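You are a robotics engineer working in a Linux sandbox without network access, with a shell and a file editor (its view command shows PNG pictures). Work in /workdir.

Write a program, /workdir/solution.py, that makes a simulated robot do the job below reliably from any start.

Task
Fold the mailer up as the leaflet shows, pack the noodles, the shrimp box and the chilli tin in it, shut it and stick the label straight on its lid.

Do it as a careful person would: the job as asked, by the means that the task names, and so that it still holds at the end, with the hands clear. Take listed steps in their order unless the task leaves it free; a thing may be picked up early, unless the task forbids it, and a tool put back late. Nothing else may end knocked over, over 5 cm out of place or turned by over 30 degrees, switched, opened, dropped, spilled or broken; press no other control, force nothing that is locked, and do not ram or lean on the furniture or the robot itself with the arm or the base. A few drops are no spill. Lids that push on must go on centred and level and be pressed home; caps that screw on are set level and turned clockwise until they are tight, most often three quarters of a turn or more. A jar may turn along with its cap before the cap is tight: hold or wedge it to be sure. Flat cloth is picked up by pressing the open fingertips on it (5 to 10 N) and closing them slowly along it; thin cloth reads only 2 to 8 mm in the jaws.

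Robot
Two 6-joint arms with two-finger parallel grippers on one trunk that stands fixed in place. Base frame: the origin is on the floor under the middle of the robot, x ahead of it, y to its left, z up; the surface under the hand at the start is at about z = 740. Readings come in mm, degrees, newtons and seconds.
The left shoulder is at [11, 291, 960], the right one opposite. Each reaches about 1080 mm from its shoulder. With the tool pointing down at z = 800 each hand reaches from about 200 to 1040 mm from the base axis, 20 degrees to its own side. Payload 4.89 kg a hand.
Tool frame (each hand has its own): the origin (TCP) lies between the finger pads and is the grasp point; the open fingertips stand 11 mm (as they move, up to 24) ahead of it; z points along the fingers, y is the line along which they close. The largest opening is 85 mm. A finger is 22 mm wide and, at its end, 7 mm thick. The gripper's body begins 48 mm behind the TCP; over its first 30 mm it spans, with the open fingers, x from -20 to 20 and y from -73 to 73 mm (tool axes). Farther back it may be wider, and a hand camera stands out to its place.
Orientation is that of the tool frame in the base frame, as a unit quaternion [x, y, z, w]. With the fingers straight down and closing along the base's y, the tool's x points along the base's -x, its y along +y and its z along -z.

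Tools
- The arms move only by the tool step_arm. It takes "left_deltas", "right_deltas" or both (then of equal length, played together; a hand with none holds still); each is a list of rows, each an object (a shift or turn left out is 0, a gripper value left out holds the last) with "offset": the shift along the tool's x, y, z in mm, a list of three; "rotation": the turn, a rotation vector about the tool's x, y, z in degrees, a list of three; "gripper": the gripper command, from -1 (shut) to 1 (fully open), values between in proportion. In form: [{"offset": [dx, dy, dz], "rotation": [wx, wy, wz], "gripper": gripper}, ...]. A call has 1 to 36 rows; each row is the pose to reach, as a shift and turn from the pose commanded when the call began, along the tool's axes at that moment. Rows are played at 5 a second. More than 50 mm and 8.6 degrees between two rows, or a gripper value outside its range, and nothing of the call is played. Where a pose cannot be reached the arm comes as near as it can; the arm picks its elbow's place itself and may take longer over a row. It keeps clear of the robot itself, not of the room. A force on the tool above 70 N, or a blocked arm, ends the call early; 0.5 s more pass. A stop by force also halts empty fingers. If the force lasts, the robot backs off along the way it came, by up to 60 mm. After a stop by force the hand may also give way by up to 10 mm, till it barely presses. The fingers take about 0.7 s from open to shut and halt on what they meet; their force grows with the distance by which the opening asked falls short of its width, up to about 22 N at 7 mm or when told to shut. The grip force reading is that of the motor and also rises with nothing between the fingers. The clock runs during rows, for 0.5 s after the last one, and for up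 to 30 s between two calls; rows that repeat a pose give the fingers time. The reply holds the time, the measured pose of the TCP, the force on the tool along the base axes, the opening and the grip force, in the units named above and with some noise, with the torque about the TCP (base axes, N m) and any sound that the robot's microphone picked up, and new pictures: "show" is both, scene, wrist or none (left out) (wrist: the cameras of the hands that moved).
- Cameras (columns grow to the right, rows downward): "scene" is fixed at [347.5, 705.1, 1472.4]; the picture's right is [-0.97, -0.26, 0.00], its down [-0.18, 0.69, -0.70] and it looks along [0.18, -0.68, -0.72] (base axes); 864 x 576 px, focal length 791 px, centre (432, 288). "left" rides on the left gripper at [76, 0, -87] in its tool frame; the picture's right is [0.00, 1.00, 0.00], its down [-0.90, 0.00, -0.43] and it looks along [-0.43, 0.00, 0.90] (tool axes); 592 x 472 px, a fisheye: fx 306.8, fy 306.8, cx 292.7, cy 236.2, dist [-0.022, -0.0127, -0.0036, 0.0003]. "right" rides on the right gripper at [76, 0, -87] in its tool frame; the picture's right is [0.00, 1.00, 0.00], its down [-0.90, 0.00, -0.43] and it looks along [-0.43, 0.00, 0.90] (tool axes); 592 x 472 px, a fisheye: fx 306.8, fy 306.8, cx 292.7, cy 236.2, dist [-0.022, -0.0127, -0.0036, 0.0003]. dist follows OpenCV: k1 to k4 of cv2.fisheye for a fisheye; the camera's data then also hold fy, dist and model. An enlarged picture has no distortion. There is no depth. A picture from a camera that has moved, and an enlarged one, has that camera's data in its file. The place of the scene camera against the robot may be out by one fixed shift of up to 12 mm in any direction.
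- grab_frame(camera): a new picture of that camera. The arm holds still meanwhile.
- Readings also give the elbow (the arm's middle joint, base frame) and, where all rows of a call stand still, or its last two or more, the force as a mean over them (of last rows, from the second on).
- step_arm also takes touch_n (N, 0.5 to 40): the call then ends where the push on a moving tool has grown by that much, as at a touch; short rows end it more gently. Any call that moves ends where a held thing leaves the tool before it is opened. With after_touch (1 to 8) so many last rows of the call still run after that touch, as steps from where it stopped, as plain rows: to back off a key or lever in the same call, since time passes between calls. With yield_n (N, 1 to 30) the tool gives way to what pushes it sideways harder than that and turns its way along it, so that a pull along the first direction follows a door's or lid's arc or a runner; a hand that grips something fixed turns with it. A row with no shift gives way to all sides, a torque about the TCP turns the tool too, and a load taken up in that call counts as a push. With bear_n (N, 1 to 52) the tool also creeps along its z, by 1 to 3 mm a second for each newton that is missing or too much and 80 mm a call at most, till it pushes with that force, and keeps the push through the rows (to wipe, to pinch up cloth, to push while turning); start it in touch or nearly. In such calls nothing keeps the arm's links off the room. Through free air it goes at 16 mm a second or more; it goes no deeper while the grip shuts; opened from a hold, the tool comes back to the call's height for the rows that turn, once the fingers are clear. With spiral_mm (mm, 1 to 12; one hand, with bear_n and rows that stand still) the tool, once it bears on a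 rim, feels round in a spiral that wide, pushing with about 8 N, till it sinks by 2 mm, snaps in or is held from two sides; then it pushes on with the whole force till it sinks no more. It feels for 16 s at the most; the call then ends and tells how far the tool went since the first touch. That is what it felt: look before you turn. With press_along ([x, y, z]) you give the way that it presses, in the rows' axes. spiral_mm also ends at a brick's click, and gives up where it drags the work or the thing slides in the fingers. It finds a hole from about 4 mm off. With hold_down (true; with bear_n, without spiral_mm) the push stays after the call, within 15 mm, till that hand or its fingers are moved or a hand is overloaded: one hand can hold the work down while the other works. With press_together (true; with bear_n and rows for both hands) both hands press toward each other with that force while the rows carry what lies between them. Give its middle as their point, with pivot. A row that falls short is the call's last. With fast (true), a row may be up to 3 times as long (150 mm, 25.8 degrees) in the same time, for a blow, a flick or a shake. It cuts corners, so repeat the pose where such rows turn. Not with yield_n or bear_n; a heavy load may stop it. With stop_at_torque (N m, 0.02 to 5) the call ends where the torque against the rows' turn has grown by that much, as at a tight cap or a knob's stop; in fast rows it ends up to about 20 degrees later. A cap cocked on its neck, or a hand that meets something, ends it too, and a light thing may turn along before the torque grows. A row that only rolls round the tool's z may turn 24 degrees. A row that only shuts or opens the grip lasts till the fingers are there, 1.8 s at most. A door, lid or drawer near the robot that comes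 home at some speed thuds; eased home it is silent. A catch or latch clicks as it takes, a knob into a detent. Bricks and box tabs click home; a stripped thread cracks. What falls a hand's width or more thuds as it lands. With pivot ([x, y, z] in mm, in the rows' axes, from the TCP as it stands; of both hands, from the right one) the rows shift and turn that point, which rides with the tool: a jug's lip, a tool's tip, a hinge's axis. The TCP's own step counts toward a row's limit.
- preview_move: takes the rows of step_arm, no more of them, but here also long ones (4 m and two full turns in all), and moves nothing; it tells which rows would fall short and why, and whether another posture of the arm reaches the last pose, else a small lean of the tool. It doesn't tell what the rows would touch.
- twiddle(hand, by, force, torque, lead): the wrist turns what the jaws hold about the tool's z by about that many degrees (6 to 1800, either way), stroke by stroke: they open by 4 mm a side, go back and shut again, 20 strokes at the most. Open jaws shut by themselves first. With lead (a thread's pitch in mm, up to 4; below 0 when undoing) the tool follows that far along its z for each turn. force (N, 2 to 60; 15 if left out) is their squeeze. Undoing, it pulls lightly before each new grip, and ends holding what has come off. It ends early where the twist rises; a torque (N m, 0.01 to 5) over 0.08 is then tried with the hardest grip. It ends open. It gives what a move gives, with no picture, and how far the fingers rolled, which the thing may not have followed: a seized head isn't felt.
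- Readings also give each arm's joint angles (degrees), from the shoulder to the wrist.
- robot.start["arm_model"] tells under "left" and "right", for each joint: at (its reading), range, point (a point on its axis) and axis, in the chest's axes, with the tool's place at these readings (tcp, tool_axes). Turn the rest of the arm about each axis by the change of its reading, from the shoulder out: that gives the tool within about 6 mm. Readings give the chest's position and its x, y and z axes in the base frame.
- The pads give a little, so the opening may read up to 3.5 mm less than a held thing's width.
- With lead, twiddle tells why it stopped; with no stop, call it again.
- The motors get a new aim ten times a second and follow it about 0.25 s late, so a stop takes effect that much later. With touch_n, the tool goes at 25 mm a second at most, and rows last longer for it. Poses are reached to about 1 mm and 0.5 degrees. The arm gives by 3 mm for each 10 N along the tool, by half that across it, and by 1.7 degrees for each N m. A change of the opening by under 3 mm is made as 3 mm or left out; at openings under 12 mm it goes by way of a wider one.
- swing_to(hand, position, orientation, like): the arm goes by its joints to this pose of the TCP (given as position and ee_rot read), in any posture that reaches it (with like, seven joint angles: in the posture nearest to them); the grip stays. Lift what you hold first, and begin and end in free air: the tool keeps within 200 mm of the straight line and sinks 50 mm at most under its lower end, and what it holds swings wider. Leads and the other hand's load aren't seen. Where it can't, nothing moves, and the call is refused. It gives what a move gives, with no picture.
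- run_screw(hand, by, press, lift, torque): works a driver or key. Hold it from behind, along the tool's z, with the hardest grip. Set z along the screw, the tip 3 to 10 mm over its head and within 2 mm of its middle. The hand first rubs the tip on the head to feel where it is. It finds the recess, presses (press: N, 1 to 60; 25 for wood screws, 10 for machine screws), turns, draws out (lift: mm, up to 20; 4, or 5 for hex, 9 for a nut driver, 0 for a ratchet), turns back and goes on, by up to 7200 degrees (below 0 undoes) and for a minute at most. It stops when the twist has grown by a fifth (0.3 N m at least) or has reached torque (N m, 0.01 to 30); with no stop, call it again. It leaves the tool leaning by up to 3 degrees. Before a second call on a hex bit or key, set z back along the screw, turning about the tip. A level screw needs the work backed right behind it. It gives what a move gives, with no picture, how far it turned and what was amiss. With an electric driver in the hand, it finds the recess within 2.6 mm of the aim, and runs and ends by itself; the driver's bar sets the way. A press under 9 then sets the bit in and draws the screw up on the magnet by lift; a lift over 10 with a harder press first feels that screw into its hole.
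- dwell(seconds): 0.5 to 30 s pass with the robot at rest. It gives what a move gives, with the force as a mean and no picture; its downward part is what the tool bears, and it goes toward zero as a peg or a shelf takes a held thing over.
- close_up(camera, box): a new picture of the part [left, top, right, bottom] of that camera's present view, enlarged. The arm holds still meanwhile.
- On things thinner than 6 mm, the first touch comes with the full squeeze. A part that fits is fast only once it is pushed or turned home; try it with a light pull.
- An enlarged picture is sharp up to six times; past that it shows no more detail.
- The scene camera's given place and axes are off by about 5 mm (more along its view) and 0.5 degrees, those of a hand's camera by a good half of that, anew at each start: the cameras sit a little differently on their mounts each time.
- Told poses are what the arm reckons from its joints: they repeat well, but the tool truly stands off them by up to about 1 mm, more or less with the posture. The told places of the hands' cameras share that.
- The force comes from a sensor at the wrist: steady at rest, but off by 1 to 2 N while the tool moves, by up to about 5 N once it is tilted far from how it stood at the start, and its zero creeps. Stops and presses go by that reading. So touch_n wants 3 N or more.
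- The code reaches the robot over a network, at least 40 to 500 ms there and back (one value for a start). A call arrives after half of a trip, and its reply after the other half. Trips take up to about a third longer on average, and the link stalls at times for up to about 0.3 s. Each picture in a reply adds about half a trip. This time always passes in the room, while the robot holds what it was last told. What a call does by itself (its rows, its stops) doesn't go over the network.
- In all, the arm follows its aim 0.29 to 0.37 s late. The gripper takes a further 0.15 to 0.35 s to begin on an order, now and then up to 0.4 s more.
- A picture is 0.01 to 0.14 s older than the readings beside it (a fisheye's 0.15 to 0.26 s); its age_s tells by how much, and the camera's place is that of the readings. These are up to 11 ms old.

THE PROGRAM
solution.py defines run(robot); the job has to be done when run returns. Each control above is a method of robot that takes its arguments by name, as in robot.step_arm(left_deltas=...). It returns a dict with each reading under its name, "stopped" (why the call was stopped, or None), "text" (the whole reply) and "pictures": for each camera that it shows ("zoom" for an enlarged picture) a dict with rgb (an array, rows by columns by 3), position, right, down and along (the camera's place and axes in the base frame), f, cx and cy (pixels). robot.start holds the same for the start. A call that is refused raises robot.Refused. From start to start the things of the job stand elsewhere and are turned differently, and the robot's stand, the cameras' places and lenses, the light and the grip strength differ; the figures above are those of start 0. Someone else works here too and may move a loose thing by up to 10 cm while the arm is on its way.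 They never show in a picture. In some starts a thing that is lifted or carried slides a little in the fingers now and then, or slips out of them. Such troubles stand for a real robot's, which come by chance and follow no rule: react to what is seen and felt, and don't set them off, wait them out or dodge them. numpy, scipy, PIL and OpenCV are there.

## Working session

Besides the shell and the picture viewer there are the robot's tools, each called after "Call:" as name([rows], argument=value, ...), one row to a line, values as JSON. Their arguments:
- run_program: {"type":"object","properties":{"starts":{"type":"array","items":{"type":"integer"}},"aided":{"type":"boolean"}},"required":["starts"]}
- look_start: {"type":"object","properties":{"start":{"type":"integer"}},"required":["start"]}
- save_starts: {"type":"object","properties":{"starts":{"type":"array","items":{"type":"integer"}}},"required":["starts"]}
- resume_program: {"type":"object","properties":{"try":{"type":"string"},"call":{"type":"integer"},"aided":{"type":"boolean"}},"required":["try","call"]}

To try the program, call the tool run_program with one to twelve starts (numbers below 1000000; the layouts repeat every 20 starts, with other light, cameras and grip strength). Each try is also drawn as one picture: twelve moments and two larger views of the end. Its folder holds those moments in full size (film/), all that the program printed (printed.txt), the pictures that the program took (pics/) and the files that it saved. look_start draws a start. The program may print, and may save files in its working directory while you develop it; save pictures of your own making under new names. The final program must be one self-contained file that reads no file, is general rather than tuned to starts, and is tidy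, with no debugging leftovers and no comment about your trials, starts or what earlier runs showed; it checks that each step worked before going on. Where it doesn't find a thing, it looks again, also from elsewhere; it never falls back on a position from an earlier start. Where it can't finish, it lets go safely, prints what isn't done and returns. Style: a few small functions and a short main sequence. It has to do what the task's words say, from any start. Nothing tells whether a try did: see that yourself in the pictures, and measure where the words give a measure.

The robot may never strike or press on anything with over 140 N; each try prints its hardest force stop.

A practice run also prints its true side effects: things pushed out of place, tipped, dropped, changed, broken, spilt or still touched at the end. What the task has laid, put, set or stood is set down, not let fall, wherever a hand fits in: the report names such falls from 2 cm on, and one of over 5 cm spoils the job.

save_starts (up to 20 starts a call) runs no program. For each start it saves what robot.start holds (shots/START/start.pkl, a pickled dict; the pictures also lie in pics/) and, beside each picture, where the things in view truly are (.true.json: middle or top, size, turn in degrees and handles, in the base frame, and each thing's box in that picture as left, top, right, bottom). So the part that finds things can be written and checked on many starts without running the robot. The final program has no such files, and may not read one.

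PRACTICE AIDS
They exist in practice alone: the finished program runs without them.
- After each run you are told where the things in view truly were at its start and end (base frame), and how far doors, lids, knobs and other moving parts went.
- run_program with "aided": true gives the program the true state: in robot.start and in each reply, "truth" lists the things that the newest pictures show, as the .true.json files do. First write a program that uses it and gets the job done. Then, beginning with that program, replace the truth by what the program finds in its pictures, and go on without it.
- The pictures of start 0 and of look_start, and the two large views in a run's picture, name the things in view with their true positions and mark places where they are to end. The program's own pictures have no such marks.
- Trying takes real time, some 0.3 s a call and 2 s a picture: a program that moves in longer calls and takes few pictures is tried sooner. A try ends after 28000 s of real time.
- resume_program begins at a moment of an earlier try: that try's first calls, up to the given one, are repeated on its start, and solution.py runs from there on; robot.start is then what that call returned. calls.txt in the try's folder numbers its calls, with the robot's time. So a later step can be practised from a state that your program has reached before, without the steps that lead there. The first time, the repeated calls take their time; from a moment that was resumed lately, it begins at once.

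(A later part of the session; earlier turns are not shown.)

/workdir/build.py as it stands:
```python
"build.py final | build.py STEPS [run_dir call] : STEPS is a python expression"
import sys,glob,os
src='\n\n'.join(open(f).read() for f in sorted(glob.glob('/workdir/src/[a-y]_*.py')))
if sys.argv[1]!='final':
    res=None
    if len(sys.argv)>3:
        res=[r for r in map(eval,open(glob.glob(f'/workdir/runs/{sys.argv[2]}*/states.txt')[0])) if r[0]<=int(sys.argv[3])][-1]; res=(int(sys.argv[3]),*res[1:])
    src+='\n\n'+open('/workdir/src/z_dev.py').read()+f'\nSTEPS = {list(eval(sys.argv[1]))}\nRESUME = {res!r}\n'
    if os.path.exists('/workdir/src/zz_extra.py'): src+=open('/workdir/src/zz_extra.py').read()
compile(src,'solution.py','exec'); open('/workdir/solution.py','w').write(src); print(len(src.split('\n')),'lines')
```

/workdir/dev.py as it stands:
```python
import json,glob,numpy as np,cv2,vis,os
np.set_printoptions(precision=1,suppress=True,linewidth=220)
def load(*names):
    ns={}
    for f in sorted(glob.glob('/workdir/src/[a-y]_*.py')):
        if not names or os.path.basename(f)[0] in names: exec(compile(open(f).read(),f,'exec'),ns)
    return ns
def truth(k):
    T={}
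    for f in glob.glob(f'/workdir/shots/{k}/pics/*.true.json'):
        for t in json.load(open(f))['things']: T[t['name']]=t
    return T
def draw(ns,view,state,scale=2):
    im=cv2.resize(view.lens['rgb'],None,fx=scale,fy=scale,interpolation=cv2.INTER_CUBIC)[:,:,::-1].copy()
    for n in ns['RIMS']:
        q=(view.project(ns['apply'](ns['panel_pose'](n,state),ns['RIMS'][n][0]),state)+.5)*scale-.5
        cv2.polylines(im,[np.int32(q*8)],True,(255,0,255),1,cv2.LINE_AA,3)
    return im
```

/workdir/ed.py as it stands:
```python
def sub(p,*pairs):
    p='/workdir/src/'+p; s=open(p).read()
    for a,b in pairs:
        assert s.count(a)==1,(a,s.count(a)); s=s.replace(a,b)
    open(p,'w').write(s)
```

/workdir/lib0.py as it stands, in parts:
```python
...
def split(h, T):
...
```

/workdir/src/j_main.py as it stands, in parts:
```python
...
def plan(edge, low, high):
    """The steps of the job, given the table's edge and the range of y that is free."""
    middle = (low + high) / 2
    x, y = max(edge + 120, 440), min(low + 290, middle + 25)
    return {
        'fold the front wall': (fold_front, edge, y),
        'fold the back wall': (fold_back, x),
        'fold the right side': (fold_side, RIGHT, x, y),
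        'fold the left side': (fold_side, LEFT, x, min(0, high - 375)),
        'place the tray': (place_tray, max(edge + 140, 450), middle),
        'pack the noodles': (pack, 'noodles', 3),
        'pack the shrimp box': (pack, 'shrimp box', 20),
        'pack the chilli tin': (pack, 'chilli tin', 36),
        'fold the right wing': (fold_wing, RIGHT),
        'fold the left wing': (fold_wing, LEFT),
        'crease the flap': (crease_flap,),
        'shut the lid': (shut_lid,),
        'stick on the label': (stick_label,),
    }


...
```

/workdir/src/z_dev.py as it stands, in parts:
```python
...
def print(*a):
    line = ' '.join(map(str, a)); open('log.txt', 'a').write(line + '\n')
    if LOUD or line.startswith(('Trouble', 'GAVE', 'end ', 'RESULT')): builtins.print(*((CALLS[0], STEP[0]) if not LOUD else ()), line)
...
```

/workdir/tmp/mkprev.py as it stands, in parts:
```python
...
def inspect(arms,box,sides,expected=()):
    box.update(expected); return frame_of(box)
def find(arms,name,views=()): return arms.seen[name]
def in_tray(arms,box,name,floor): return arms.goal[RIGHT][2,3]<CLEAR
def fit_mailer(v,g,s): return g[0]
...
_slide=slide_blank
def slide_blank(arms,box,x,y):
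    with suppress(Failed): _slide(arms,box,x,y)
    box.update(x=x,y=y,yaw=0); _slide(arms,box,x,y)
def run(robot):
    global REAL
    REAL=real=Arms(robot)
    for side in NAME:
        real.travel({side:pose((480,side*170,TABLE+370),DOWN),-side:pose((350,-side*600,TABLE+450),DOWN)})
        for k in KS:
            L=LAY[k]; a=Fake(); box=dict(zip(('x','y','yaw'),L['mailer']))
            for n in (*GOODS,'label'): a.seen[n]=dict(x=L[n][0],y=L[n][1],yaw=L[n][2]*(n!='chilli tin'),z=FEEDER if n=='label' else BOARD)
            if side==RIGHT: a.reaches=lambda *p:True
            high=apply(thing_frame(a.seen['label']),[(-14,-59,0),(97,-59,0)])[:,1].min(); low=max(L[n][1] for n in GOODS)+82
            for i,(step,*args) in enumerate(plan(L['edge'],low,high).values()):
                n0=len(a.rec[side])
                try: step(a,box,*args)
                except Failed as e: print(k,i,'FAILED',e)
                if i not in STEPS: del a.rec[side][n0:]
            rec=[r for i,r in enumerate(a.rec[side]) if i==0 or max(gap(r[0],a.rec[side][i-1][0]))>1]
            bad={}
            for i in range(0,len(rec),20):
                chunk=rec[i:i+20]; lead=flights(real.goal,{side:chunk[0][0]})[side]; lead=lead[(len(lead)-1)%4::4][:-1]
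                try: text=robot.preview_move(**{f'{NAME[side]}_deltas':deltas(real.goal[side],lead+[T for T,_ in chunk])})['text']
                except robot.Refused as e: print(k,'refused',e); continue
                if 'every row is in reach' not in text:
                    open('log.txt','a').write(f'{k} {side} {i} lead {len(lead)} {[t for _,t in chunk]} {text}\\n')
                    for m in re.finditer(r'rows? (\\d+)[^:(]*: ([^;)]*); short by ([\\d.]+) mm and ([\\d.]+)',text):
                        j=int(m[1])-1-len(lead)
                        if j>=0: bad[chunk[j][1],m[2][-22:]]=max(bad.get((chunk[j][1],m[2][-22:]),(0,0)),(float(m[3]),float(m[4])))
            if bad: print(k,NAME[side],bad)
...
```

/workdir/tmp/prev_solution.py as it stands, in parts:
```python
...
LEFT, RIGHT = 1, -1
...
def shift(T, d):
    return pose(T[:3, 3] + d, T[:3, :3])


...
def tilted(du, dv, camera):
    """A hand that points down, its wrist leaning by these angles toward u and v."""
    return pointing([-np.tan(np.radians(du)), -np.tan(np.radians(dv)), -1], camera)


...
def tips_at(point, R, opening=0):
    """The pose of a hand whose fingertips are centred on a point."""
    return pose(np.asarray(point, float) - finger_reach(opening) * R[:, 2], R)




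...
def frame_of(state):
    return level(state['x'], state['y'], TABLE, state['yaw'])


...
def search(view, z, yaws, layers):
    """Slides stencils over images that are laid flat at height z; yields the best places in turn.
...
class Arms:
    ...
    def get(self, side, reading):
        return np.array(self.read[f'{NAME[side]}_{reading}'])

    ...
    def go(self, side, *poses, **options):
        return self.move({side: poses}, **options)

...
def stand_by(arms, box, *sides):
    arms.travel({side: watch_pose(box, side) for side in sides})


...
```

```bash
cd /workdir && python - <<'E'
import re
src=open('runs/070_start3/log.txt').read()
L=open('tmp/prev_solution.py').read().split('\n')
for m in re.finditer(r'^(\d+) (-?1) (\d+) lead (\d+) (\[.*?\]) (.*)',src,re.M):
    if int(m[3])<40: continue
    tags=eval(m[5]); rows=re.search(r'row ([\d, ]+) \(',m[6])
    if not rows: print(m[1],m[2],m[6][:400]); continue
    t={tags[int(r)-1-int(m[4])] for r in rows[1].split(',') if int(r)-1-int(m[4])>=0}
    print(m[1],m[2],rows[1],t,[L[int(x.split(':')[1])-1].strip()[:110] for x in t])
E
grep "^12 1 100\|^17 1 300" runs/070_start3/log.txt | sed "s/\['.*'\] //" | cut -c1-400
```

```text
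8 1 10, 11 {'lay_label:1124', 'stand_by:611'} ['arms.go(LEFT, back(held(1), 70), step=8)', 'arms.travel({side: watch_pose(box, side) for side in sides})']
9 1 10 {'stand_by:611'} ['arms.travel({side: watch_pose(box, side) for side in sides})']
11 1 6, 7, 8, 9, 10 {'fold_back:792', 'stand_by:611'} ['arms.go(LEFT, shift(arms.goal[LEFT], B[:3, :3] @ [60, 40, 80]))', 'arms.travel({side: watch_pose(box, side) for side in sides})']
12 1 22, 23 {'stand_by:611'} ['arms.travel({side: watch_pose(box, side) for side in sides})']
13 1 10, 11, 12, 13, 14, 15 {'fold_back:792', 'stand_by:611'} ['arms.go(LEFT, shift(arms.goal[LEFT], B[:3, :3] @ [60, 40, 80]))', 'arms.travel({side: watch_pose(box, side) for side in sides})']
17 1 23 {'lay_label:1124'} ['arms.go(LEFT, back(held(1), 70), step=8)']
18 1 15, 18, 19, 20, 21 {'lay_label:1123', 'lay_label:1124', 'stand_by:611', 'lay_label:1118'} ['arms.go(LEFT, back(held(1), 30), step=3)', 'arms.go(LEFT, back(held(1), 70), step=8)', 'arms.travel({side: watch_pose(box, side) for side in sides})', 'arms.go(LEFT, *map(held, (54, 47, 42, 36, 30, 23, 15, 5, 1)), step=5, rest=1)']
12 1 100 lead 3 left hand would fall short: row 22, 23 (row 22: joint 3 at its end (1 is at the shoulder); short by 109.0 mm and 0.0 degrees; no clear posture reaches the last pose from here; it does with the tool turned by [3.0, -27.0, 12.0] degrees about the base axes)
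17 1 300 lead 3 left hand would fall short: row 23 (row 23: the arm would meet the robot's body; short by 8.0 mm and 0.0 degrees; no clear posture reaches the last pose from here; it does with the tool turned by [-4.0, 7.0, -12.0] degrees about the base axes)
```

```bash
cd /workdir && python - <<'E'
from ed import sub
sub('f_tray.py',("    arms.go(LEFT, shift(arms.goal[LEFT], B[:3, :3] @ [60, 40, 80]))\n","    arms.go(LEFT, B @ tips_at((135, 40, 100), tilted(20, 26, -Y)), B @ tips_at((110, 230, 160), tilted(0, 10, -Y)))\n"))
sub('j_main.py',("max(edge + 140, 450)","max(edge + 140, 500)"))
s=open('tmp/mkprev.py').read()
s=s.replace("""    box.update(expected); return frame_of(box)""","""    box.update(expected)
    if arms.clicks>=box.get('slid',99): box.update(box.pop('to')); del box['slid']
    return frame_of(box)""")
s=s.replace("""    with suppress(Failed): _slide(arms,box,x,y)
    box.update(x=x,y=y,yaw=0); _slide(arms,box,x,y)""","""    box.update(to=dict(x=x,y=y,yaw=0),slid=arms.clicks+3); _slide(arms,box,x,y)""")
s=s.replace("""r'rows? (\\\\d+)[^:(]*: ([^;)]*); short""","""r'\\\\(row (\\\\d+): ([^;]*); short""").replace("m[2][-22:]","m[2][:30]")
s=s.replace("box=dict(zip(('x','y','yaw'),L['mailer']))","box=dict(zip(('x','y','yaw'),L['mailer'])); stand_by(a,box,LEFT,RIGHT)")
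open('tmp/mkprev.py','w').write(s)
E
grep -n "finditer" tmp/mkprev.py; python tmp/mkprev.py 'range(20)' 'range(13)' && cp solution.py tmp/prev_solution.py
```

```text
58:                    for m in re.finditer(r'\\(row (\\d+): ([^;]*); short by ([\\d.]+) mm and ([\\d.]+)',text):
```

Call:
run_program(starts=[3], aided=true)

```text
start 3: the program ran to its end; ended at 167 s after 690 calls; force stops 0; side effects: none; picture: runs/071_start3/film.png
truly, at the start (base frame, mm): mailer middle [552.0, -32.0, 741.0], turned -62.0 degrees; noodles middle [677.0, -379.0, 758.0], turned -87.0 degrees; mailer inside top [556.0, -30.0, 743.0], turned -62.0 degrees; shrimp box middle [588.0, -375.0, 758.0], turned -92.0 degrees; chilli tin middle [501.0, -381.0, 758.0], turned -89.0 degrees; label middle [631.0, 338.0, 815.0], turned -124.0 degrees; goods board middle [589.0, -380.0, 745.0], turned -89.0 degrees; mailer left lid wing middle [669.0, 162.0, 741.0], turned to 0.0 degrees (shut 90.0, open 0.0); mailer left back ear middle [579.0, 122.0, 741.0], turned to 0.0 degrees (shut 90.0, open 0.0); mailer lid middle [723.0, 61.0, 741.0], turned to -0.0 degrees (shut 90.0, open 0.0); mailer back wall middle [638.0, 15.0, 741.0], turned to -0.0 degrees (shut 90.0, open 0.0); label feeder middle [662.0, 317.0, 777.0], turned -124.0 degrees; mailer right inner wall middle [654.0, -220.0, 741.0], turned to 0.0 degrees (shut 90.0, open 0.0); mailer left outer wall middle [488.0, 87.0, 741.0], turned to 0.0 degrees (shut 90.0, open 0.0); mailer left wall top middle [469.0, 122.0, 741.0], turned to 0.0 degrees (shut 90.0, open 0.0); mailer tuck flap middle [805.0, 105.0, 741.0], turned to -0.0 degrees (shut 90.0, open 0.0)
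truly, at the end (base frame, mm): mailer middle [552.0, -32.0, 741.0], turned -62.0 degrees; noodles middle [677.0, -379.0, 758.0], turned -87.0 degrees; mailer inside top [556.0, -30.0, 743.0], turned -62.0 degrees; shrimp box middle [588.0, -375.0, 758.0], turned -92.0 degrees; chilli tin middle [501.0, -381.0, 758.0], turned -89.0 degrees; label middle [631.0, 338.0, 815.0], turned -124.0 degrees; mailer right front ear middle [526.0, -186.0, 741.0], turned to -0.0 degrees (shut 90.0, open 0.0); mailer front wall middle [466.0, -78.0, 741.0], turned to 0.0 degrees (shut 90.0, open 0.0); mailer right outer wall middle [616.0, -150.0, 741.0], turned to 0.0 degrees (shut 90.0, open 0.0); mailer right wall top middle [635.0, -185.0, 741.0], turned to 0.0 degrees (shut 90.0, open 0.0); mailer right inner wall middle [654.0, -220.0, 741.0], turned to 0.0 degrees (shut 90.0, open 0.0); mailer left front ear middle [409.0, 30.0, 741.0], turned to -0.0 degrees (shut 90.0, open 0.0); mailer right back ear middle [696.0, -93.0, 741.0], turned to 0.0 degrees (shut 90.0, open 0.0); goods board middle [589.0, -380.0, 745.0], turned -89.0 degrees; mailer back wall middle [638.0, 15.0, 741.0], turned to -0.0 degrees (shut 90.0, open 0.0); mailer left outer wall middle [488.0, 87.0, 741.0], turned to 0.0 degrees (shut 90.0, open 0.0)
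truly, parts that move: mailer left lid wing turns from 90 (shut) to 0 (open) degrees: 0 at the start, 0 to 0 on the way, 0 at the end; mailer left back ear turns from 90 (shut) to 0 (open) degrees: 0 at the start, 0 to 0 on the way, 0 at the end; mailer lid turns from 90 (shut) to 0 (open) degrees: -0 at the start, -0 to -0 on the way, -0 at the end; mailer back wall turns from 90 (shut) to 0 (open) degrees: -0 at the start, -0 to -0 on the way, -0 at the end; mailer right inner wall turns from 90 (shut) to 0 (open) degrees: 0 at the start, 0 to 0 on the way, 0 at the end; mailer left outer wall turns from 90 (shut) to 0 (open) degrees: 0 at the start, 0 to 0 on the way, 0 at the end; mailer left wall top turns from 90 (shut) to 0 (open) degrees: 0 at the start, 0 to 0 on the way, 0 at the end; mailer tuck flap turns from 90 (shut) to 0 (open) degrees: -0 at the start, -0 to -0 on the way, -0 at the end
```

```bash
cd /workdir; cat runs/071_start3/log.txt 2>/dev/null | sed "s/\['.*'\] //" | cut -c1-250; python build.py 'range(13)'
```

```text
1312 lines
```

Call:
run_program(starts=[8,17,13,18,11,5], aided=true)

```text
start 8: the program ran to its end; ended at 637 s after 319 calls; force stops 0; side effects: none; picture: runs/072_start8/film.png
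truly, at the start (base frame, mm): mailer middle [440.0, 51.0, 741.0], turned -116.0 degrees; noodles middle [556.0, -299.0, 758.0], turned -93.0 degrees; mailer inside top [444.0, 49.0, 743.0], turned -116.0 degrees; shrimp box middle [469.0, -287.0, 758.0], turned -98.0 degrees; chilli tin middle [381.0, -285.0, 758.0], turned -95.0 degrees; label middle [532.0, 468.0, 815.0], turned -91.0 degrees; mailer left back ear middle [581.0, 119.0, 741.0], turned to 0.0 degrees (shut 90.0, open 0.0); mailer left outer wall middle [500.0, 172.0, 741.0], turned to 0.0 degrees (shut 90.0, open 0.0); mailer left wall top middle [517.0, 208.0, 741.0], turned to 0.0 degrees (shut 90.0, open 0.0); mailer left inner wall middle [534.0, 243.0, 741.0], turned to 0.0 degrees (shut 90.0, open 0.0); mailer back wall middle [529.0, 8.0, 741.0], turned to -0.0 degrees (shut 90.0, open 0.0); mailer left lid wing middle [665.0, 68.0, 741.0], turned to 0.0 degrees (shut 90.0, open 0.0); mailer left front ear middle [407.0, 204.0, 741.0], turned to -0.0 degrees (shut 90.0, open 0.0); mailer lid middle [615.0, -35.0, 741.0], turned to -0.0 degrees (shut 90.0, open 0.0); goods board middle [468.0, -292.0, 745.0], turned -95.0 degrees; mailer front wall middle [353.0, 94.0, 741.0], turned to 0.0 degrees (shut 90.0, open 0.0)
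truly, at the end (base frame, mm): label middle [502.0, 82.0, 814.0], turned -90.0 degrees; mailer left wall top middle [501.0, 199.0, 815.0], turned to 80.9 degrees (shut 90.0, open 0.0); mailer right wall top middle [501.0, 8.0, 814.0], turned to 93.3 degrees (shut 90.0, open 0.0); mailer left lid wing middle [503.0, 188.0, 785.0], turned to 94.1 degrees (shut 90.0, open 0.0); mailer right lid wing middle [503.0, 19.0, 785.0], turned to 94.9 degrees (shut 90.0, open 0.0); mailer left outer wall middle [501.0, 202.0, 778.0], turned to 89.7 degrees (shut 90.0, open 0.0); mailer left inner wall middle [501.0, 195.0, 780.0], turned to 98.5 degrees (shut 90.0, open 0.0); mailer right outer wall middle [501.0, 5.0, 778.0], turned to 89.6 degrees (shut 90.0, open 0.0); mailer right inner wall middle [501.0, 12.0, 778.0], turned to 86.2 degrees (shut 90.0, open 0.0); mailer lid middle [502.0, 103.0, 812.0], turned to 91.5 degrees (shut 90.0, open 0.0); mailer back wall middle [562.0, 103.0, 778.0], turned to 90.7 degrees (shut 90.0, open 0.0); mailer front wall middle [439.0, 103.0, 778.0], turned to 89.4 degrees (shut 90.0, open 0.0); mailer tuck flap middle [443.0, 103.0, 777.0], turned to 88.1 degrees (shut 90.0, open 0.0); label feeder middle [566.0, 466.0, 777.0], turned -90.0 degrees; goods board middle [468.0, -292.0, 745.0], turned -95.0 degrees
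truly, parts that move: mailer left back ear turns from 90 (shut) to 0 (open) degrees: 0 at the start, -49.1 to 170.3 on the way, 89.6 at the end; mailer left outer wall turns from 90 (shut) to 0 (open) degrees: 0 at the start, 0 to 90.3 on the way, 89.7 at the end; mailer left wall top turns from 90 (shut) to 0 (open) degrees: 0 at the start, 0 to 99.2 on the way, 80.9 at the end; mailer left inner wall turns from 90 (shut) to 0 (open) degrees: 0 at the start, 0 to 108.8 on the way, 98.5 at the end; mailer back wall turns from 90 (shut) to 0 (open) degrees: -0 at the start, -0 to 154 on the way, 90.7 at the end; mailer left lid wing turns from 90 (shut) to 0 (open) degrees: 0 at the start, -1 to 172 on the way, 94.1 at the end; mailer left front ear turns from 90 (shut) to 0 (open) degrees: -0 at the start, -68.2 to 168 on the way, 89.6 at the end; mailer lid turns from 90 (shut) to 0 (open) degrees: -0 at the start, -11.5 to 91.5 on the way, 91.5 at the end
319 stick_label() RESULT label [  1.  -21.5  74. ] 0.0 lid 91.5
319 stick_label() end call 319 t 636.7

start 17: the program ran to its end; ended at 733 s after 315 calls; force stops 0; side effects: none; picture: runs/072_start17/film.png
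truly, at the start (base frame, mm): mailer middle [415.0, 64.0, 741.0], turned -91.0 degrees; noodles middle [382.0, -327.0, 758.0], turned 88.0 degrees; mailer inside top [419.0, 64.0, 743.0], turned -91.0 degrees; shrimp box middle [469.0, -339.0, 758.0], turned 83.0 degrees; chilli tin middle [558.0, -341.0, 758.0], turned 86.0 degrees; label middle [458.0, 400.0, 815.0], turned -91.0 degrees; mailer left lid wing middle [611.0, 175.0, 741.0], turned to 0.0 degrees (shut 90.0, open 0.0); mailer left back ear middle [514.0, 185.0, 741.0], turned to 0.0 degrees (shut 90.0, open 0.0); mailer lid middle [610.0, 61.0, 741.0], turned to -0.0 degrees (shut 90.0, open 0.0); mailer tuck flap middle [702.0, 60.0, 741.0], turned to -0.0 degrees (shut 90.0, open 0.0); label feeder middle [495.0, 399.0, 777.0], turned -91.0 degrees; mailer back wall middle [513.0, 62.0, 741.0], turned to -0.0 degrees (shut 90.0, open 0.0); mailer left wall top middle [418.0, 239.0, 741.0], turned to 0.0 degrees (shut 90.0, open 0.0); mailer left outer wall middle [417.0, 199.0, 741.0], turned to 0.0 degrees (shut 90.0, open 0.0); mailer left inner wall middle [418.0, 278.0, 741.0], turned to 0.0 degrees (shut 90.0, open 0.0); mailer right lid wing middle [608.0, -53.0, 741.0], turned to 0.0 degrees (shut 90.0, open 0.0)
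truly, at the end (base frame, mm): label middle [506.0, 29.0, 814.0], turned -88.0 degrees; mailer right wall top middle [501.0, -45.0, 815.0], turned to 87.0 degrees (shut 90.0, open 0.0); mailer left wall top middle [500.0, 145.0, 814.0], turned to 92.9 degrees (shut 90.0, open 0.0); mailer right lid wing middle [502.0, -35.0, 785.0], turned to 94.5 degrees (shut 90.0, open 0.0); mailer right outer wall middle [501.0, -49.0, 778.0], turned to 89.6 degrees (shut 90.0, open 0.0); mailer left lid wing middle [501.0, 134.0, 785.0], turned to 95.1 degrees (shut 90.0, open 0.0); mailer right inner wall middle [501.0, -42.0, 779.0], turned to 92.5 degrees (shut 90.0, open 0.0); mailer left outer wall middle [500.0, 148.0, 778.0], turned to 89.6 degrees (shut 90.0, open 0.0); mailer lid middle [501.0, 50.0, 812.0], turned to 91.5 degrees (shut 90.0, open 0.0); mailer back wall middle [561.0, 50.0, 778.0], turned to 90.7 degrees (shut 90.0, open 0.0); mailer front wall middle [438.0, 50.0, 778.0], turned to 89.4 degrees (shut 90.0, open 0.0); mailer tuck flap middle [441.0, 50.0, 777.0], turned to 88.1 degrees (shut 90.0, open 0.0); label feeder middle [494.0, 399.0, 777.0], turned -90.0 degrees; goods board middle [470.0, -334.0, 745.0], turned 86.0 degrees
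truly, parts that move: mailer left lid wing turns from 90 (shut) to 0 (open) degrees: 0 at the start, -1.4 to 172 on the way, 95.1 at the end; mailer left back ear turns from 90 (shut) to 0 (open) degrees: 0 at the start, -44.5 to 172 on the way, 89.6 at the end; mailer lid turns from 90 (shut) to 0 (open) degrees: -0 at the start, -13.1 to 91.5 on the way, 91.5 at the end; mailer tuck flap turns from 90 (shut) to 0 (open) degrees: -0 at the start, -0 to 114.5 on the way, 88.1 at the end; mailer back wall turns from 90 (shut) to 0 (open) degrees: -0 at the start, -0 to 152.7 on the way, 90.7 at the end; mailer left wall top turns from 90 (shut) to 0 (open) degrees: 0 at the start, 0 to 99.3 on the way, 92.9 at the end; mailer left outer wall turns from 90 (shut) to 0 (open) degrees: 0 at the start, 0 to 90.4 on the way, 89.6 at the end; mailer left inner wall turns from 90 (shut) to 0 (open) degrees: 0 at the start, 0 to 109.5 on the way, 86.5 at the end
315 stick_label() RESULT label [  5.4 -21.   74. ] 1.7 lid 91.5
315 stick_label() end call 315 t 730.2

start 13: the program ran to its end; ended at 765 s after 315 calls; force stops 0; side effects: none; picture: runs/072_start13/film.png
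truly, at the start (base frame, mm): mailer middle [614.0, -86.0, 741.0], turned -103.0 degrees; noodles middle [747.0, -368.0, 758.0], turned -65.0 degrees; mailer inside top [618.0, -86.0, 743.0], turned -103.0 degrees; shrimp box middle [664.0, -398.0, 758.0], turned -70.0 degrees; chilli tin middle [586.0, -438.0, 758.0], turned -67.0 degrees; label middle [725.0, 303.0, 815.0], turned -94.0 degrees; mailer left wall top middle [654.0, 85.0, 741.0], turned to 0.0 degrees (shut 90.0, open 0.0); mailer left outer wall middle [645.0, 46.0, 741.0], turned to 0.0 degrees (shut 90.0, open 0.0); mailer left inner wall middle [663.0, 123.0, 741.0], turned to 0.0 degrees (shut 90.0, open 0.0); mailer left front ear middle [548.0, 56.0, 741.0], turned to -0.0 degrees (shut 90.0, open 0.0); mailer left back ear middle [736.0, 11.0, 741.0], turned to 0.0 degrees (shut 90.0, open 0.0); goods board middle [666.0, -403.0, 745.0], turned -67.0 degrees; mailer right inner wall middle [564.0, -294.0, 741.0], turned to 0.0 degrees (shut 90.0, open 0.0); mailer right wall top middle [573.0, -256.0, 741.0], turned to 0.0 degrees (shut 90.0, open 0.0); mailer front wall middle [519.0, -63.0, 741.0], turned to 0.0 degrees (shut 90.0, open 0.0); mailer back wall middle [709.0, -108.0, 741.0], turned to -0.0 degrees (shut 90.0, open 0.0)
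truly, at the end (base frame, mm): label middle [623.0, -46.0, 814.0], turned -88.0 degrees; mailer right wall top middle [622.0, -120.0, 815.0], turned to 88.3 degrees (shut 90.0, open 0.0); mailer left wall top middle [620.0, 71.0, 814.0], turned to 91.2 degrees (shut 90.0, open 0.0); mailer right lid wing middle [623.0, -109.0, 785.0], turned to 94.6 degrees (shut 90.0, open 0.0); mailer left lid wing middle [622.0, 60.0, 785.0], turned to 94.6 degrees (shut 90.0, open 0.0); mailer right outer wall middle [622.0, -123.0, 778.0], turned to 89.6 degrees (shut 90.0, open 0.0); mailer left outer wall middle [620.0, 74.0, 778.0], turned to 89.6 degrees (shut 90.0, open 0.0); mailer left inner wall middle [620.0, 67.0, 778.0], turned to 88.2 degrees (shut 90.0, open 0.0); mailer lid middle [622.0, -25.0, 812.0], turned to 91.5 degrees (shut 90.0, open 0.0); mailer front wall middle [559.0, -25.0, 778.0], turned to 89.4 degrees (shut 90.0, open 0.0); mailer back wall middle [682.0, -24.0, 778.0], turned to 90.7 degrees (shut 90.0, open 0.0); label feeder middle [753.0, 301.0, 777.0], turned -92.0 degrees; goods board middle [666.0, -403.0, 745.0], turned -67.0 degrees
truly, parts that move: mailer left wall top turns from 90 (shut) to 0 (open) degrees: 0 at the start, 0 to 99.5 on the way, 91.2 at the end; mailer left outer wall turns from 90 (shut) to 0 (open) degrees: 0 at the start, 0 to 90.3 on the way, 89.6 at the end; mailer left inner wall turns from 90 (shut) to 0 (open) degrees: 0 at the start, 0 to 104.8 on the way, 88.2 at the end; mailer left front ear turns from 90 (shut) to 0 (open) degrees: -0 at the start, -63.5 to 167.3 on the way, 89.6 at the end; mailer left back ear turns from 90 (shut) to 0 (open) degrees: 0 at the start, -47.3 to 170.6 on the way, 89.6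 at the end; mailer right inner wall turns from 90 (shut) to 0 (open) degrees: 0 at the start, -0.5 to 110.5 on the way, 91.1 at the end; mailer right wall top turns from 90 (shut) to 0 (open) degrees: 0 at the start, -0.5 to 99.3 on the way, 88.3 at the end; mailer front wall turns from 90 (shut) to 0 (open) degrees: 0 at the start, 0 to 156.9 on the way, 89.4 at the end
315 stick_label() RESULT label [  1.8 -21.5  74. ] 1.4 lid 91.5
315 stick_label() end call 315 t 762.4

start 18: the program ran to its end; ended at 688 s after 319 calls; force stops 0; side effects: none; picture: runs/072_start18/film.png
truly, at the start (base frame, mm): mailer middle [462.0, 116.0, 741.0], turned -114.0 degrees; noodles middle [560.0, -267.0, 758.0], turned -64.0 degrees; mailer inside top [466.0, 114.0, 743.0], turned -114.0 degrees; shrimp box middle [477.0, -298.0, 758.0], turned -69.0 degrees; chilli tin middle [399.0, -338.0, 758.0], turned -66.0 degrees; label middle [481.0, 462.0, 815.0], turned -68.0 degrees; goods board middle [479.0, -302.0, 745.0], turned -66.0 degrees; mailer left outer wall middle [516.0, 240.0, 741.0], turned to 0.0 degrees (shut 90.0, open 0.0); mailer left wall top middle [532.0, 276.0, 741.0], turned to 0.0 degrees (shut 90.0, open 0.0); mailer right lid wing middle [595.0, -67.0, 741.0], turned to 0.0 degrees (shut 90.0, open 0.0); mailer left inner wall middle [548.0, 312.0, 741.0], turned to 0.0 degrees (shut 90.0, open 0.0); mailer left front ear middle [423.0, 267.0, 741.0], turned to -0.0 degrees (shut 90.0, open 0.0); mailer left back ear middle [600.0, 189.0, 741.0], turned to 0.0 degrees (shut 90.0, open 0.0); mailer right back ear middle [502.0, -35.0, 741.0], turned to 0.0 degrees (shut 90.0, open 0.0); mailer right inner wall middle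 [377.0, -80.0, 741.0], turned to 0.0 degrees (shut 90.0, open 0.0); mailer front wall middle [373.0, 155.0, 741.0], turned to 0.0 degrees (shut 90.0, open 0.0)
truly, at the end (base frame, mm): mailer middle [501.0, 111.0, 741.0], turned -90.0 degrees; label middle [502.0, 89.0, 814.0], turned -88.0 degrees; mailer right wall top middle [502.0, 16.0, 814.0], turned to 91.8 degrees (shut 90.0, open 0.0); mailer left wall top middle [501.0, 206.0, 814.0], turned to 91.7 degrees (shut 90.0, open 0.0); mailer right lid wing middle [504.0, 26.0, 785.0], turned to 94.3 degrees (shut 90.0, open 0.0); mailer left lid wing middle [502.0, 196.0, 785.0], turned to 94.0 degrees (shut 90.0, open 0.0); mailer right outer wall middle [502.0, 12.0, 778.0], turned to 89.6 degrees (shut 90.0, open 0.0); mailer left outer wall middle [501.0, 209.0, 778.0], turned to 89.6 degrees (shut 90.0, open 0.0); mailer right inner wall middle [502.0, 19.0, 778.0], turned to 87.6 degrees (shut 90.0, open 0.0); mailer left inner wall middle [501.0, 202.0, 778.0], turned to 87.8 degrees (shut 90.0, open 0.0); mailer lid middle [502.0, 111.0, 812.0], turned to 91.5 degrees (shut 90.0, open 0.0); mailer back wall middle [562.0, 111.0, 778.0], turned to 90.7 degrees (shut 90.0, open 0.0); mailer front wall middle [440.0, 110.0, 778.0], turned to 89.4 degrees (shut 90.0, open 0.0); label feeder middle [514.0, 475.0, 777.0], turned -67.0 degrees; goods board middle [479.0, -302.0, 745.0], turned -66.0 degrees
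truly, parts that move: mailer left outer wall turns from 90 (shut) to 0 (open) degrees: 0 at the start, 0 to 90.3 on the way, 89.6 at the end; mailer left wall top turns from 90 (shut) to 0 (open) degrees: 0 at the start, 0 to 99.4 on the way, 91.7 at the end; mailer right lid wing turns from 90 (shut) to 0 (open) degrees: 0 at the start, 0 to 172 on the way, 94.3 at the end; mailer left inner wall turns from 90 (shut) to 0 (open) degrees: 0 at the start, 0 to 108.9 on the way, 87.8 at the end; mailer left front ear turns from 90 (shut) to 0 (open) degrees: -0 at the start, -65.6 to 166.7 on the way, 89.6 at the end; mailer left back ear turns from 90 (shut) to 0 (open) degrees: 0 at the start, -53.8 to 170.1 on the way, 89.6 at the end; mailer right back ear turns from 90 (shut) to 0 (open) degrees: 0 at the start, -53.8 to 160.2 on the way, 89.6 at the end; mailer right inner wall turns from 90 (shut) to 0 (open) degrees: 0 at the start, -0.2 to 109.7 on the way, 87.6 at the end
319 stick_label() RESULT label [  0.4 -22.   74. ] 1.7 lid 91.5
319 stick_label() end call 319 t 686.5

start 11: the program ran to its end; ended at 651 s after 320 calls; force stops 0; side effects: none; picture: runs/072_start11/film.png
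truly, at the start (base frame, mm): mailer middle [585.0, 96.0, 741.0], turned -91.0 degrees; noodles middle [747.0, -294.0, 758.0], turned -85.0 degrees; mailer inside top [589.0, 96.0, 743.0], turned -91.0 degrees; shrimp box middle [659.0, -294.0, 758.0], turned -90.0 degrees; chilli tin middle [572.0, -304.0, 758.0], turned -87.0 degrees; label middle [664.0, 494.0, 815.0], turned -110.0 degrees; mailer left outer wall middle [587.0, 231.0, 741.0], turned to 0.0 degrees (shut 90.0, open 0.0); mailer left wall top middle [588.0, 271.0, 741.0], turned to 0.0 degrees (shut 90.0, open 0.0); mailer left front ear middle [490.0, 220.0, 741.0], turned to 0.0 degrees (shut 90.0, open 0.0); goods board middle [659.0, -299.0, 745.0], turned -87.0 degrees; mailer left inner wall middle [588.0, 310.0, 741.0], turned to 0.0 degrees (shut 90.0, open 0.0); mailer left back ear middle [684.0, 217.0, 741.0], turned to 0.0 degrees (shut 90.0, open 0.0); mailer front wall middle [487.0, 97.0, 741.0], turned to 0.0 degrees (shut 90.0, open 0.0); mailer back wall middle [683.0, 94.0, 741.0], turned to -0.0 degrees (shut 90.0, open 0.0); mailer left lid wing middle [781.0, 207.0, 741.0], turned to 0.0 degrees (shut 90.0, open 0.0); mailer right inner wall middle [581.0, -118.0, 741.0], turned to 0.0 degrees (shut 90.0, open 0.0)
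truly, at the end (base frame, mm): label middle [627.0, 77.0, 814.0], turned -89.0 degrees; mailer right wall top middle [625.0, 2.0, 814.0], turned to 92.9 degrees (shut 90.0, open 0.0); mailer left wall top middle [624.0, 192.0, 814.0], turned to 93.3 degrees (shut 90.0, open 0.0); mailer right lid wing middle [627.0, 13.0, 785.0], turned to 96.3 degrees (shut 90.0, open 0.0); mailer left lid wing middle [626.0, 182.0, 785.0], turned to 93.6 degrees (shut 90.0, open 0.0); mailer right outer wall middle [625.0, -2.0, 778.0], turned to 89.6 degrees (shut 90.0, open 0.0); mailer left outer wall middle [624.0, 196.0, 778.0], turned to 89.6 degrees (shut 90.0, open 0.0); mailer right inner wall middle [625.0, 6.0, 778.0], turned to 86.5 degrees (shut 90.0, open 0.0); mailer lid middle [625.0, 97.0, 812.0], turned to 91.5 degrees (shut 90.0, open 0.0); mailer back wall middle [686.0, 97.0, 778.0], turned to 90.7 degrees (shut 90.0, open 0.0); mailer front wall middle [563.0, 97.0, 778.0], turned to 89.4 degrees (shut 90.0, open 0.0); label feeder middle [697.0, 481.0, 777.0], turned -109.0 degrees; goods board middle [659.0, -299.0, 745.0], turned -87.0 degrees
truly, parts that move: mailer left outer wall turns from 90 (shut) to 0 (open) degrees: 0 at the start, 0 to 90.3 on the way, 89.6 at the end; mailer left wall top turns from 90 (shut) to 0 (open) degrees: 0 at the start, 0 to 98.3 on the way, 93.3 at the end; mailer left front ear turns from 90 (shut) to 0 (open) degrees: 0 at the start, -62.3 to 163.8 on the way, 89.6 at the end; mailer left inner wall turns from 90 (shut) to 0 (open) degrees: 0 at the start, 0 to 110.3 on the way, 86.1 at the end; mailer left back ear turns from 90 (shut) to 0 (open) degrees: 0 at the start, -45.6 to 172 on the way, 89.6 at the end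; mailer front wall turns from 90 (shut) to 0 (open) degrees: 0 at the start, 0 to 156.5 on the way, 89.4 at the end; mailer back wall turns from 90 (shut) to 0 (open) degrees: -0 at the start, -0 to 153.1 on the way, 90.7 at the end; mailer left lid wing turns from 90 (shut) to 0 (open) degrees: 0 at the start, -1.4 to 172 on the way, 93.6 at the end
320 stick_label() RESULT label [  2.4 -20.   74. ] 0.7 lid 91.5
320 stick_label() end call 320 t 650.3

start 5: the program ran to its end; ended at 828 s after 376 calls; force stops 1, the hardest at 84 N; side effects: none; picture: runs/072_start5/film.png
truly, at the start (base frame, mm): mailer middle [508.0, 64.0, 741.0], turned -127.0 degrees; noodles middle [591.0, -301.0, 758.0], turned -89.0 degrees; mailer inside top [511.0, 61.0, 743.0], turned -127.0 degrees; shrimp box middle [503.0, -295.0, 758.0], turned -94.0 degrees; chilli tin middle [415.0, -299.0, 758.0], turned -91.0 degrees; label middle [571.0, 423.0, 815.0], turned -106.0 degrees; mailer left wall top middle [612.0, 204.0, 741.0], turned to 0.0 degrees (shut 90.0, open 0.0); mailer left outer wall middle [588.0, 172.0, 741.0], turned to 0.0 degrees (shut 90.0, open 0.0); mailer left inner wall middle [635.0, 236.0, 741.0], turned to 0.0 degrees (shut 90.0, open 0.0); mailer left back ear middle [658.0, 105.0, 741.0], turned to 0.0 degrees (shut 90.0, open 0.0); goods board middle [503.0, -300.0, 745.0], turned -91.0 degrees; mailer left front ear middle [503.0, 220.0, 741.0], turned to -0.0 degrees (shut 90.0, open 0.0); mailer left lid wing middle [732.0, 40.0, 741.0], turned to 0.0 degrees (shut 90.0, open 0.0); mailer back wall middle [587.0, 5.0, 741.0], turned to -0.0 degrees (shut 90.0, open 0.0); label feeder middle [607.0, 413.0, 777.0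], turned -106.0 degrees; mailer right lid wing middle [596.0, -144.0, 741.0], turned to 0.0 degrees (shut 90.0, open 0.0)
truly, at the end (base frame, mm): mailer middle [500.0, 64.0, 741.0], turned -90.0 degrees; label middle [499.0, 46.0, 814.0], turned -90.0 degrees; mailer right wall top middle [500.0, -31.0, 814.0], turned to 92.1 degrees (shut 90.0, open 0.0); mailer left wall top middle [501.0, 159.0, 814.0], turned to 94.1 degrees (shut 90.0, open 0.0); mailer right lid wing middle [502.0, -21.0, 785.0], turned to 93.9 degrees (shut 90.0, open 0.0); mailer left lid wing middle [502.0, 149.0, 785.0], turned to 94.3 degrees (shut 90.0, open 0.0); mailer right outer wall middle [500.0, -35.0, 778.0], turned to 89.6 degrees (shut 90.0, open 0.0); mailer right inner wall middle [500.0, -27.0, 778.0], turned to 87.3 degrees (shut 90.0, open 0.0); mailer left outer wall middle [501.0, 163.0, 778.0], turned to 89.7 degrees (shut 90.0, open 0.0); mailer lid middle [501.0, 64.0, 812.0], turned to 91.5 degrees (shut 90.0, open 0.0); mailer left inner wall middle [501.0, 155.0, 778.0], turned to 85.3 degrees (shut 90.0, open 0.0); mailer back wall middle [562.0, 64.0, 778.0], turned to 90.7 degrees (shut 90.0, open 0.0); mailer front wall middle [439.0, 64.0, 778.0], turned to 89.4 degrees (shut 90.0, open 0.0); mailer tuck flap middle [442.0, 64.0, 777.0], turned to 88.1 degrees (shut 90.0, open 0.0); label feeder middle [605.0, 413.0, 777.0], turned -105.0 degrees; goods board middle [503.0, -300.0, 745.0], turned -91.0 degrees
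truly, parts that move: mailer left wall top turns from 90 (shut) to 0 (open) degrees: 0 at the start, -0.2 to 98.9 on the way, 94.1 at the end; mailer left outer wall turns from 90 (shut) to 0 (open) degrees: 0 at the start, 0 to 90.4 on the way, 89.7 at the end; mailer left inner wall turns from 90 (shut) to 0 (open) degrees: 0 at the start, 0 to 109.8 on the way, 85.3 at the end; mailer left back ear turns from 90 (shut) to 0 (open) degrees: 0 at the start, -52.4 to 171 on the way, 89.6 at the end; mailer left front ear turns from 90 (shut) to 0 (open) degrees: -0 at the start, -63.2 to 167.1 on the way, 89.6 at the end; mailer left lid wing turns from 90 (shut) to 0 (open) degrees: 0 at the start, -0.7 to 172 on the way, 94.3 at the end; mailer back wall turns from 90 (shut) to 0 (open) degrees: -0 at the start, -0 to 154.8 on the way, 90.7 at the end; mailer right lid wing turns from 90 (shut) to 0 (open) degrees: 0 at the start, 0 to 172 on the way, 93.9 at the end
137 fold_side(1,) Trouble: a hand met something.
239 pack('chilli tin',) Trouble: a finger came down on something beside the chilli tin.
376 stick_label() RESULT label [ -1.4 -18.   74. ] 0.3 lid 91.5
376 stick_label() end call 376 t 826.5
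```

```bash
cd /workdir; sed -n '20,75p' runs/072_start5/log.txt | cut -c1-200; grep -h "heard\|spot.*None" runs/072_start*/log.txt | cut -c1-60 | tr '\n' ';'; sed -n '125,139p' runs/072_start5/calls.txt
```

```text
== fold_side [ -1 451  77] call 72 t 178.6
  see 74 [445.3  76.7  -0.2] err [-0.7  1.7 -0.2] mf 0.000/1 0.2s
  see 79 [449.9  76.4  -0.3] err [-1.1  0.4 -0.3] mf 0.000/1 0.2s
     108 heard: click, click
  see 115 [451.   76.1  -0.7] err [-1.   1.1  0.3] mf 0.001/1 0.5s BW=88/? FW=91/?
== fold_side [  1.  451.  -30.4] call 115 t 276.4
  see 117 [450.4  75.9  -0.8] err [-1.6  0.9  0.2] mf 0.002/1 0.2s
  see 122 [449.9 -29.7  -0.2] err [-0.1  1.3 -0.2] mf 0.002/1 0.2s
    stop 136 stopped in row 1 (right hand): the held thing left the tool; the commanded pose is now the measured 
    stop 137 stopped in row 7 (right hand): the force on the tool passed its limit at 84 N (the readings are from
Trouble: a hand met something.
  see 146 [453.7 -42.1  -2. ] err [-0.3  0.9 -0. ] mf 0.000/1 0.4s
  see 148 [453.6 -41.5  -2. ] err [-0.4  1.5 -0. ] mf 0.000/1 0.2s
  see 153 [450.2 -30.4  -0.1] err [ 0.2  1.6 -0.1] mf 0.000/1 0.2s
     180 heard: click, click
  see 187 [451.2 -30.6   0.1] err [-0.8  1.4  0.1] mf 0.000/1 0.4s BW=89/? FW=91/?
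== place_tray [500.   65.8] call 187 t 427.9
  see 189 [451.9 -29.7   0.4] err [-0.1  2.3  0.4] mf 0.000/1 0.2s
  see 197 [496.9  65.5  -0.2] err [-0.1  1.5 -0.2] mf 0.000/1 0.4s BW=89/? FW=91/?
== pack ['noodles' '3'] call 197 t 445.4
  see 200 [497.   65.4  -0.3] err [ 0.   1.4 -0.3] mf 0.000/1 0.2s
  see 204 [497.4  65.2  -0.2] err [ 0.4  1.2 -0.2] mf 0.000/1 0.2s
  spot 207 noodles None None
  spot 209 noodles None None
  spot 211 noodles [ 593. -301.  750.    2.    1.] [2. 0. 1.]
== pack ['shrimp box' '20'] call 221 t 501.9
  spot 223 shrimp box None None
  spot 225 shrimp box [ 503.  -295.   750.    -6.     0.8] [ 0.  0. -2.]
== pack ['chilli tin' '36'] call 235 t 536.0
  spot 237 chilli tin [ 413.  -295.   750.     0.     0.9] [-2.  4.  1.]
Trouble: a finger came down on something beside the chilli tin.
    stop 241 stopped in row 2 (left hand): the held thing left the tool; the commanded pose is now the measured o
  see 249 [497.3  66.   -0.3] err [-0.7  1.  -0.3] mf 0.000/1 0.6s
  see 252 [497.1  65.8  -0.4] err [-0.9  0.8 -0.4] mf 0.000/1 0.3s
  see 256 [498.   65.6  -0.4] err [-0.   0.6 -0.4] mf 0.000/1 0.2s
  spot 259 chilli tin [ 473.  -307.   750.     0.     0.7] [-4.  4.  0.]
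  spot 261 chilli tin [ 476.  -307.   750.     0.     0.9] [-1.  4.  0.]
== fold_wing [-1] call 271 t 605.0
    stop 278 stopped in row 3 (left hand): the held thing left the tool; the commanded pose is now the measured o
  see 281 [498.5  66.3  -0.5] err [-0.5  1.3 -0.5] mf 0.000/1 0.6s RW=93/94.1
== fold_wing [1] call 281 t 626.9
  see 284 [498.5  66.4  -0.5] err [-0.5  1.4 -0.5] mf 0.000/1 0.3s
  see 288 [498.7  67.3  -0.6] err [-0.3  2.3 -0.6] mf 0.000/1 0.2s
    stop 295 stopped in row 3 (right hand): the held thing left the tool; the commanded pose is now the measured 
  see 298 [498.8  66.7  -0.4] err [-0.2  1.7 -0.4] mf 0.001/1 0.6s LW=94/94.4
== crease_flap () call 298 t 663.0
  see 301 [499.1  67.3  -0.3] err [ 0.1  2.3 -0.3] mf 0.000/1 0.3s
  see 305 [499.2  67.4  -0.2] err [ 0.2  2.4 -0.2] mf 0.000/1 0.2s
  see 314 [499.1  68.1  -0.3] err [ 0.1  3.1 -0.3] mf 0.000/1 0.4s lid=3/0.4 flap=39/39.2
== shut_lid () call 314 t 695.6
  lidcheck [0.] 91 91.3
== stick_label () call 322 t 717.8
  see 325 [498.7  66.4  -0.3] err [-0.3  1.4 -0.3] mf 0.000/1 0.3s
  see 329 [499.1  67.2  -0.3] err [ 0.1  2.2 -0.3] mf 0.000/1 0.2s
  spot 331 label [570.6 423.9 815.  -15.8  98.3] [-0.4  0.9  0.2]
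    preview every row is in reach
     103 heard: click, click;     154 heard: click, click;  spot 6 noodles None None;     107 heard: click, click;     147 heard: click, click;     105 heard: click, click;     145 heard: click, click;     108 heard: click, click;     148 heard: click, click;     108 heard: click, click;     180 heard: click, click;  spot 207 noodles None None;  spot 209 noodles None None;  spot 223 shrimp box None None;     109 heard: click, click;     150 heard: click, click;  spot 189 shrimp box None None;125 302.0 s step_arm
126 303.7 s step_arm
127 305.1 s step_arm
128 307.3 s step_arm
129 309.1 s step_arm
130 314.6 s step_arm
131 316.3 s step_arm
132 317.7 s step_arm
133 319.6 s step_arm
134 321.7 s step_arm
135 323.7 s step_arm
136 324.7 s step_arm
137 327.0 s step_arm
138 328.9 s step_arm
139 330.3 s step_arm
```

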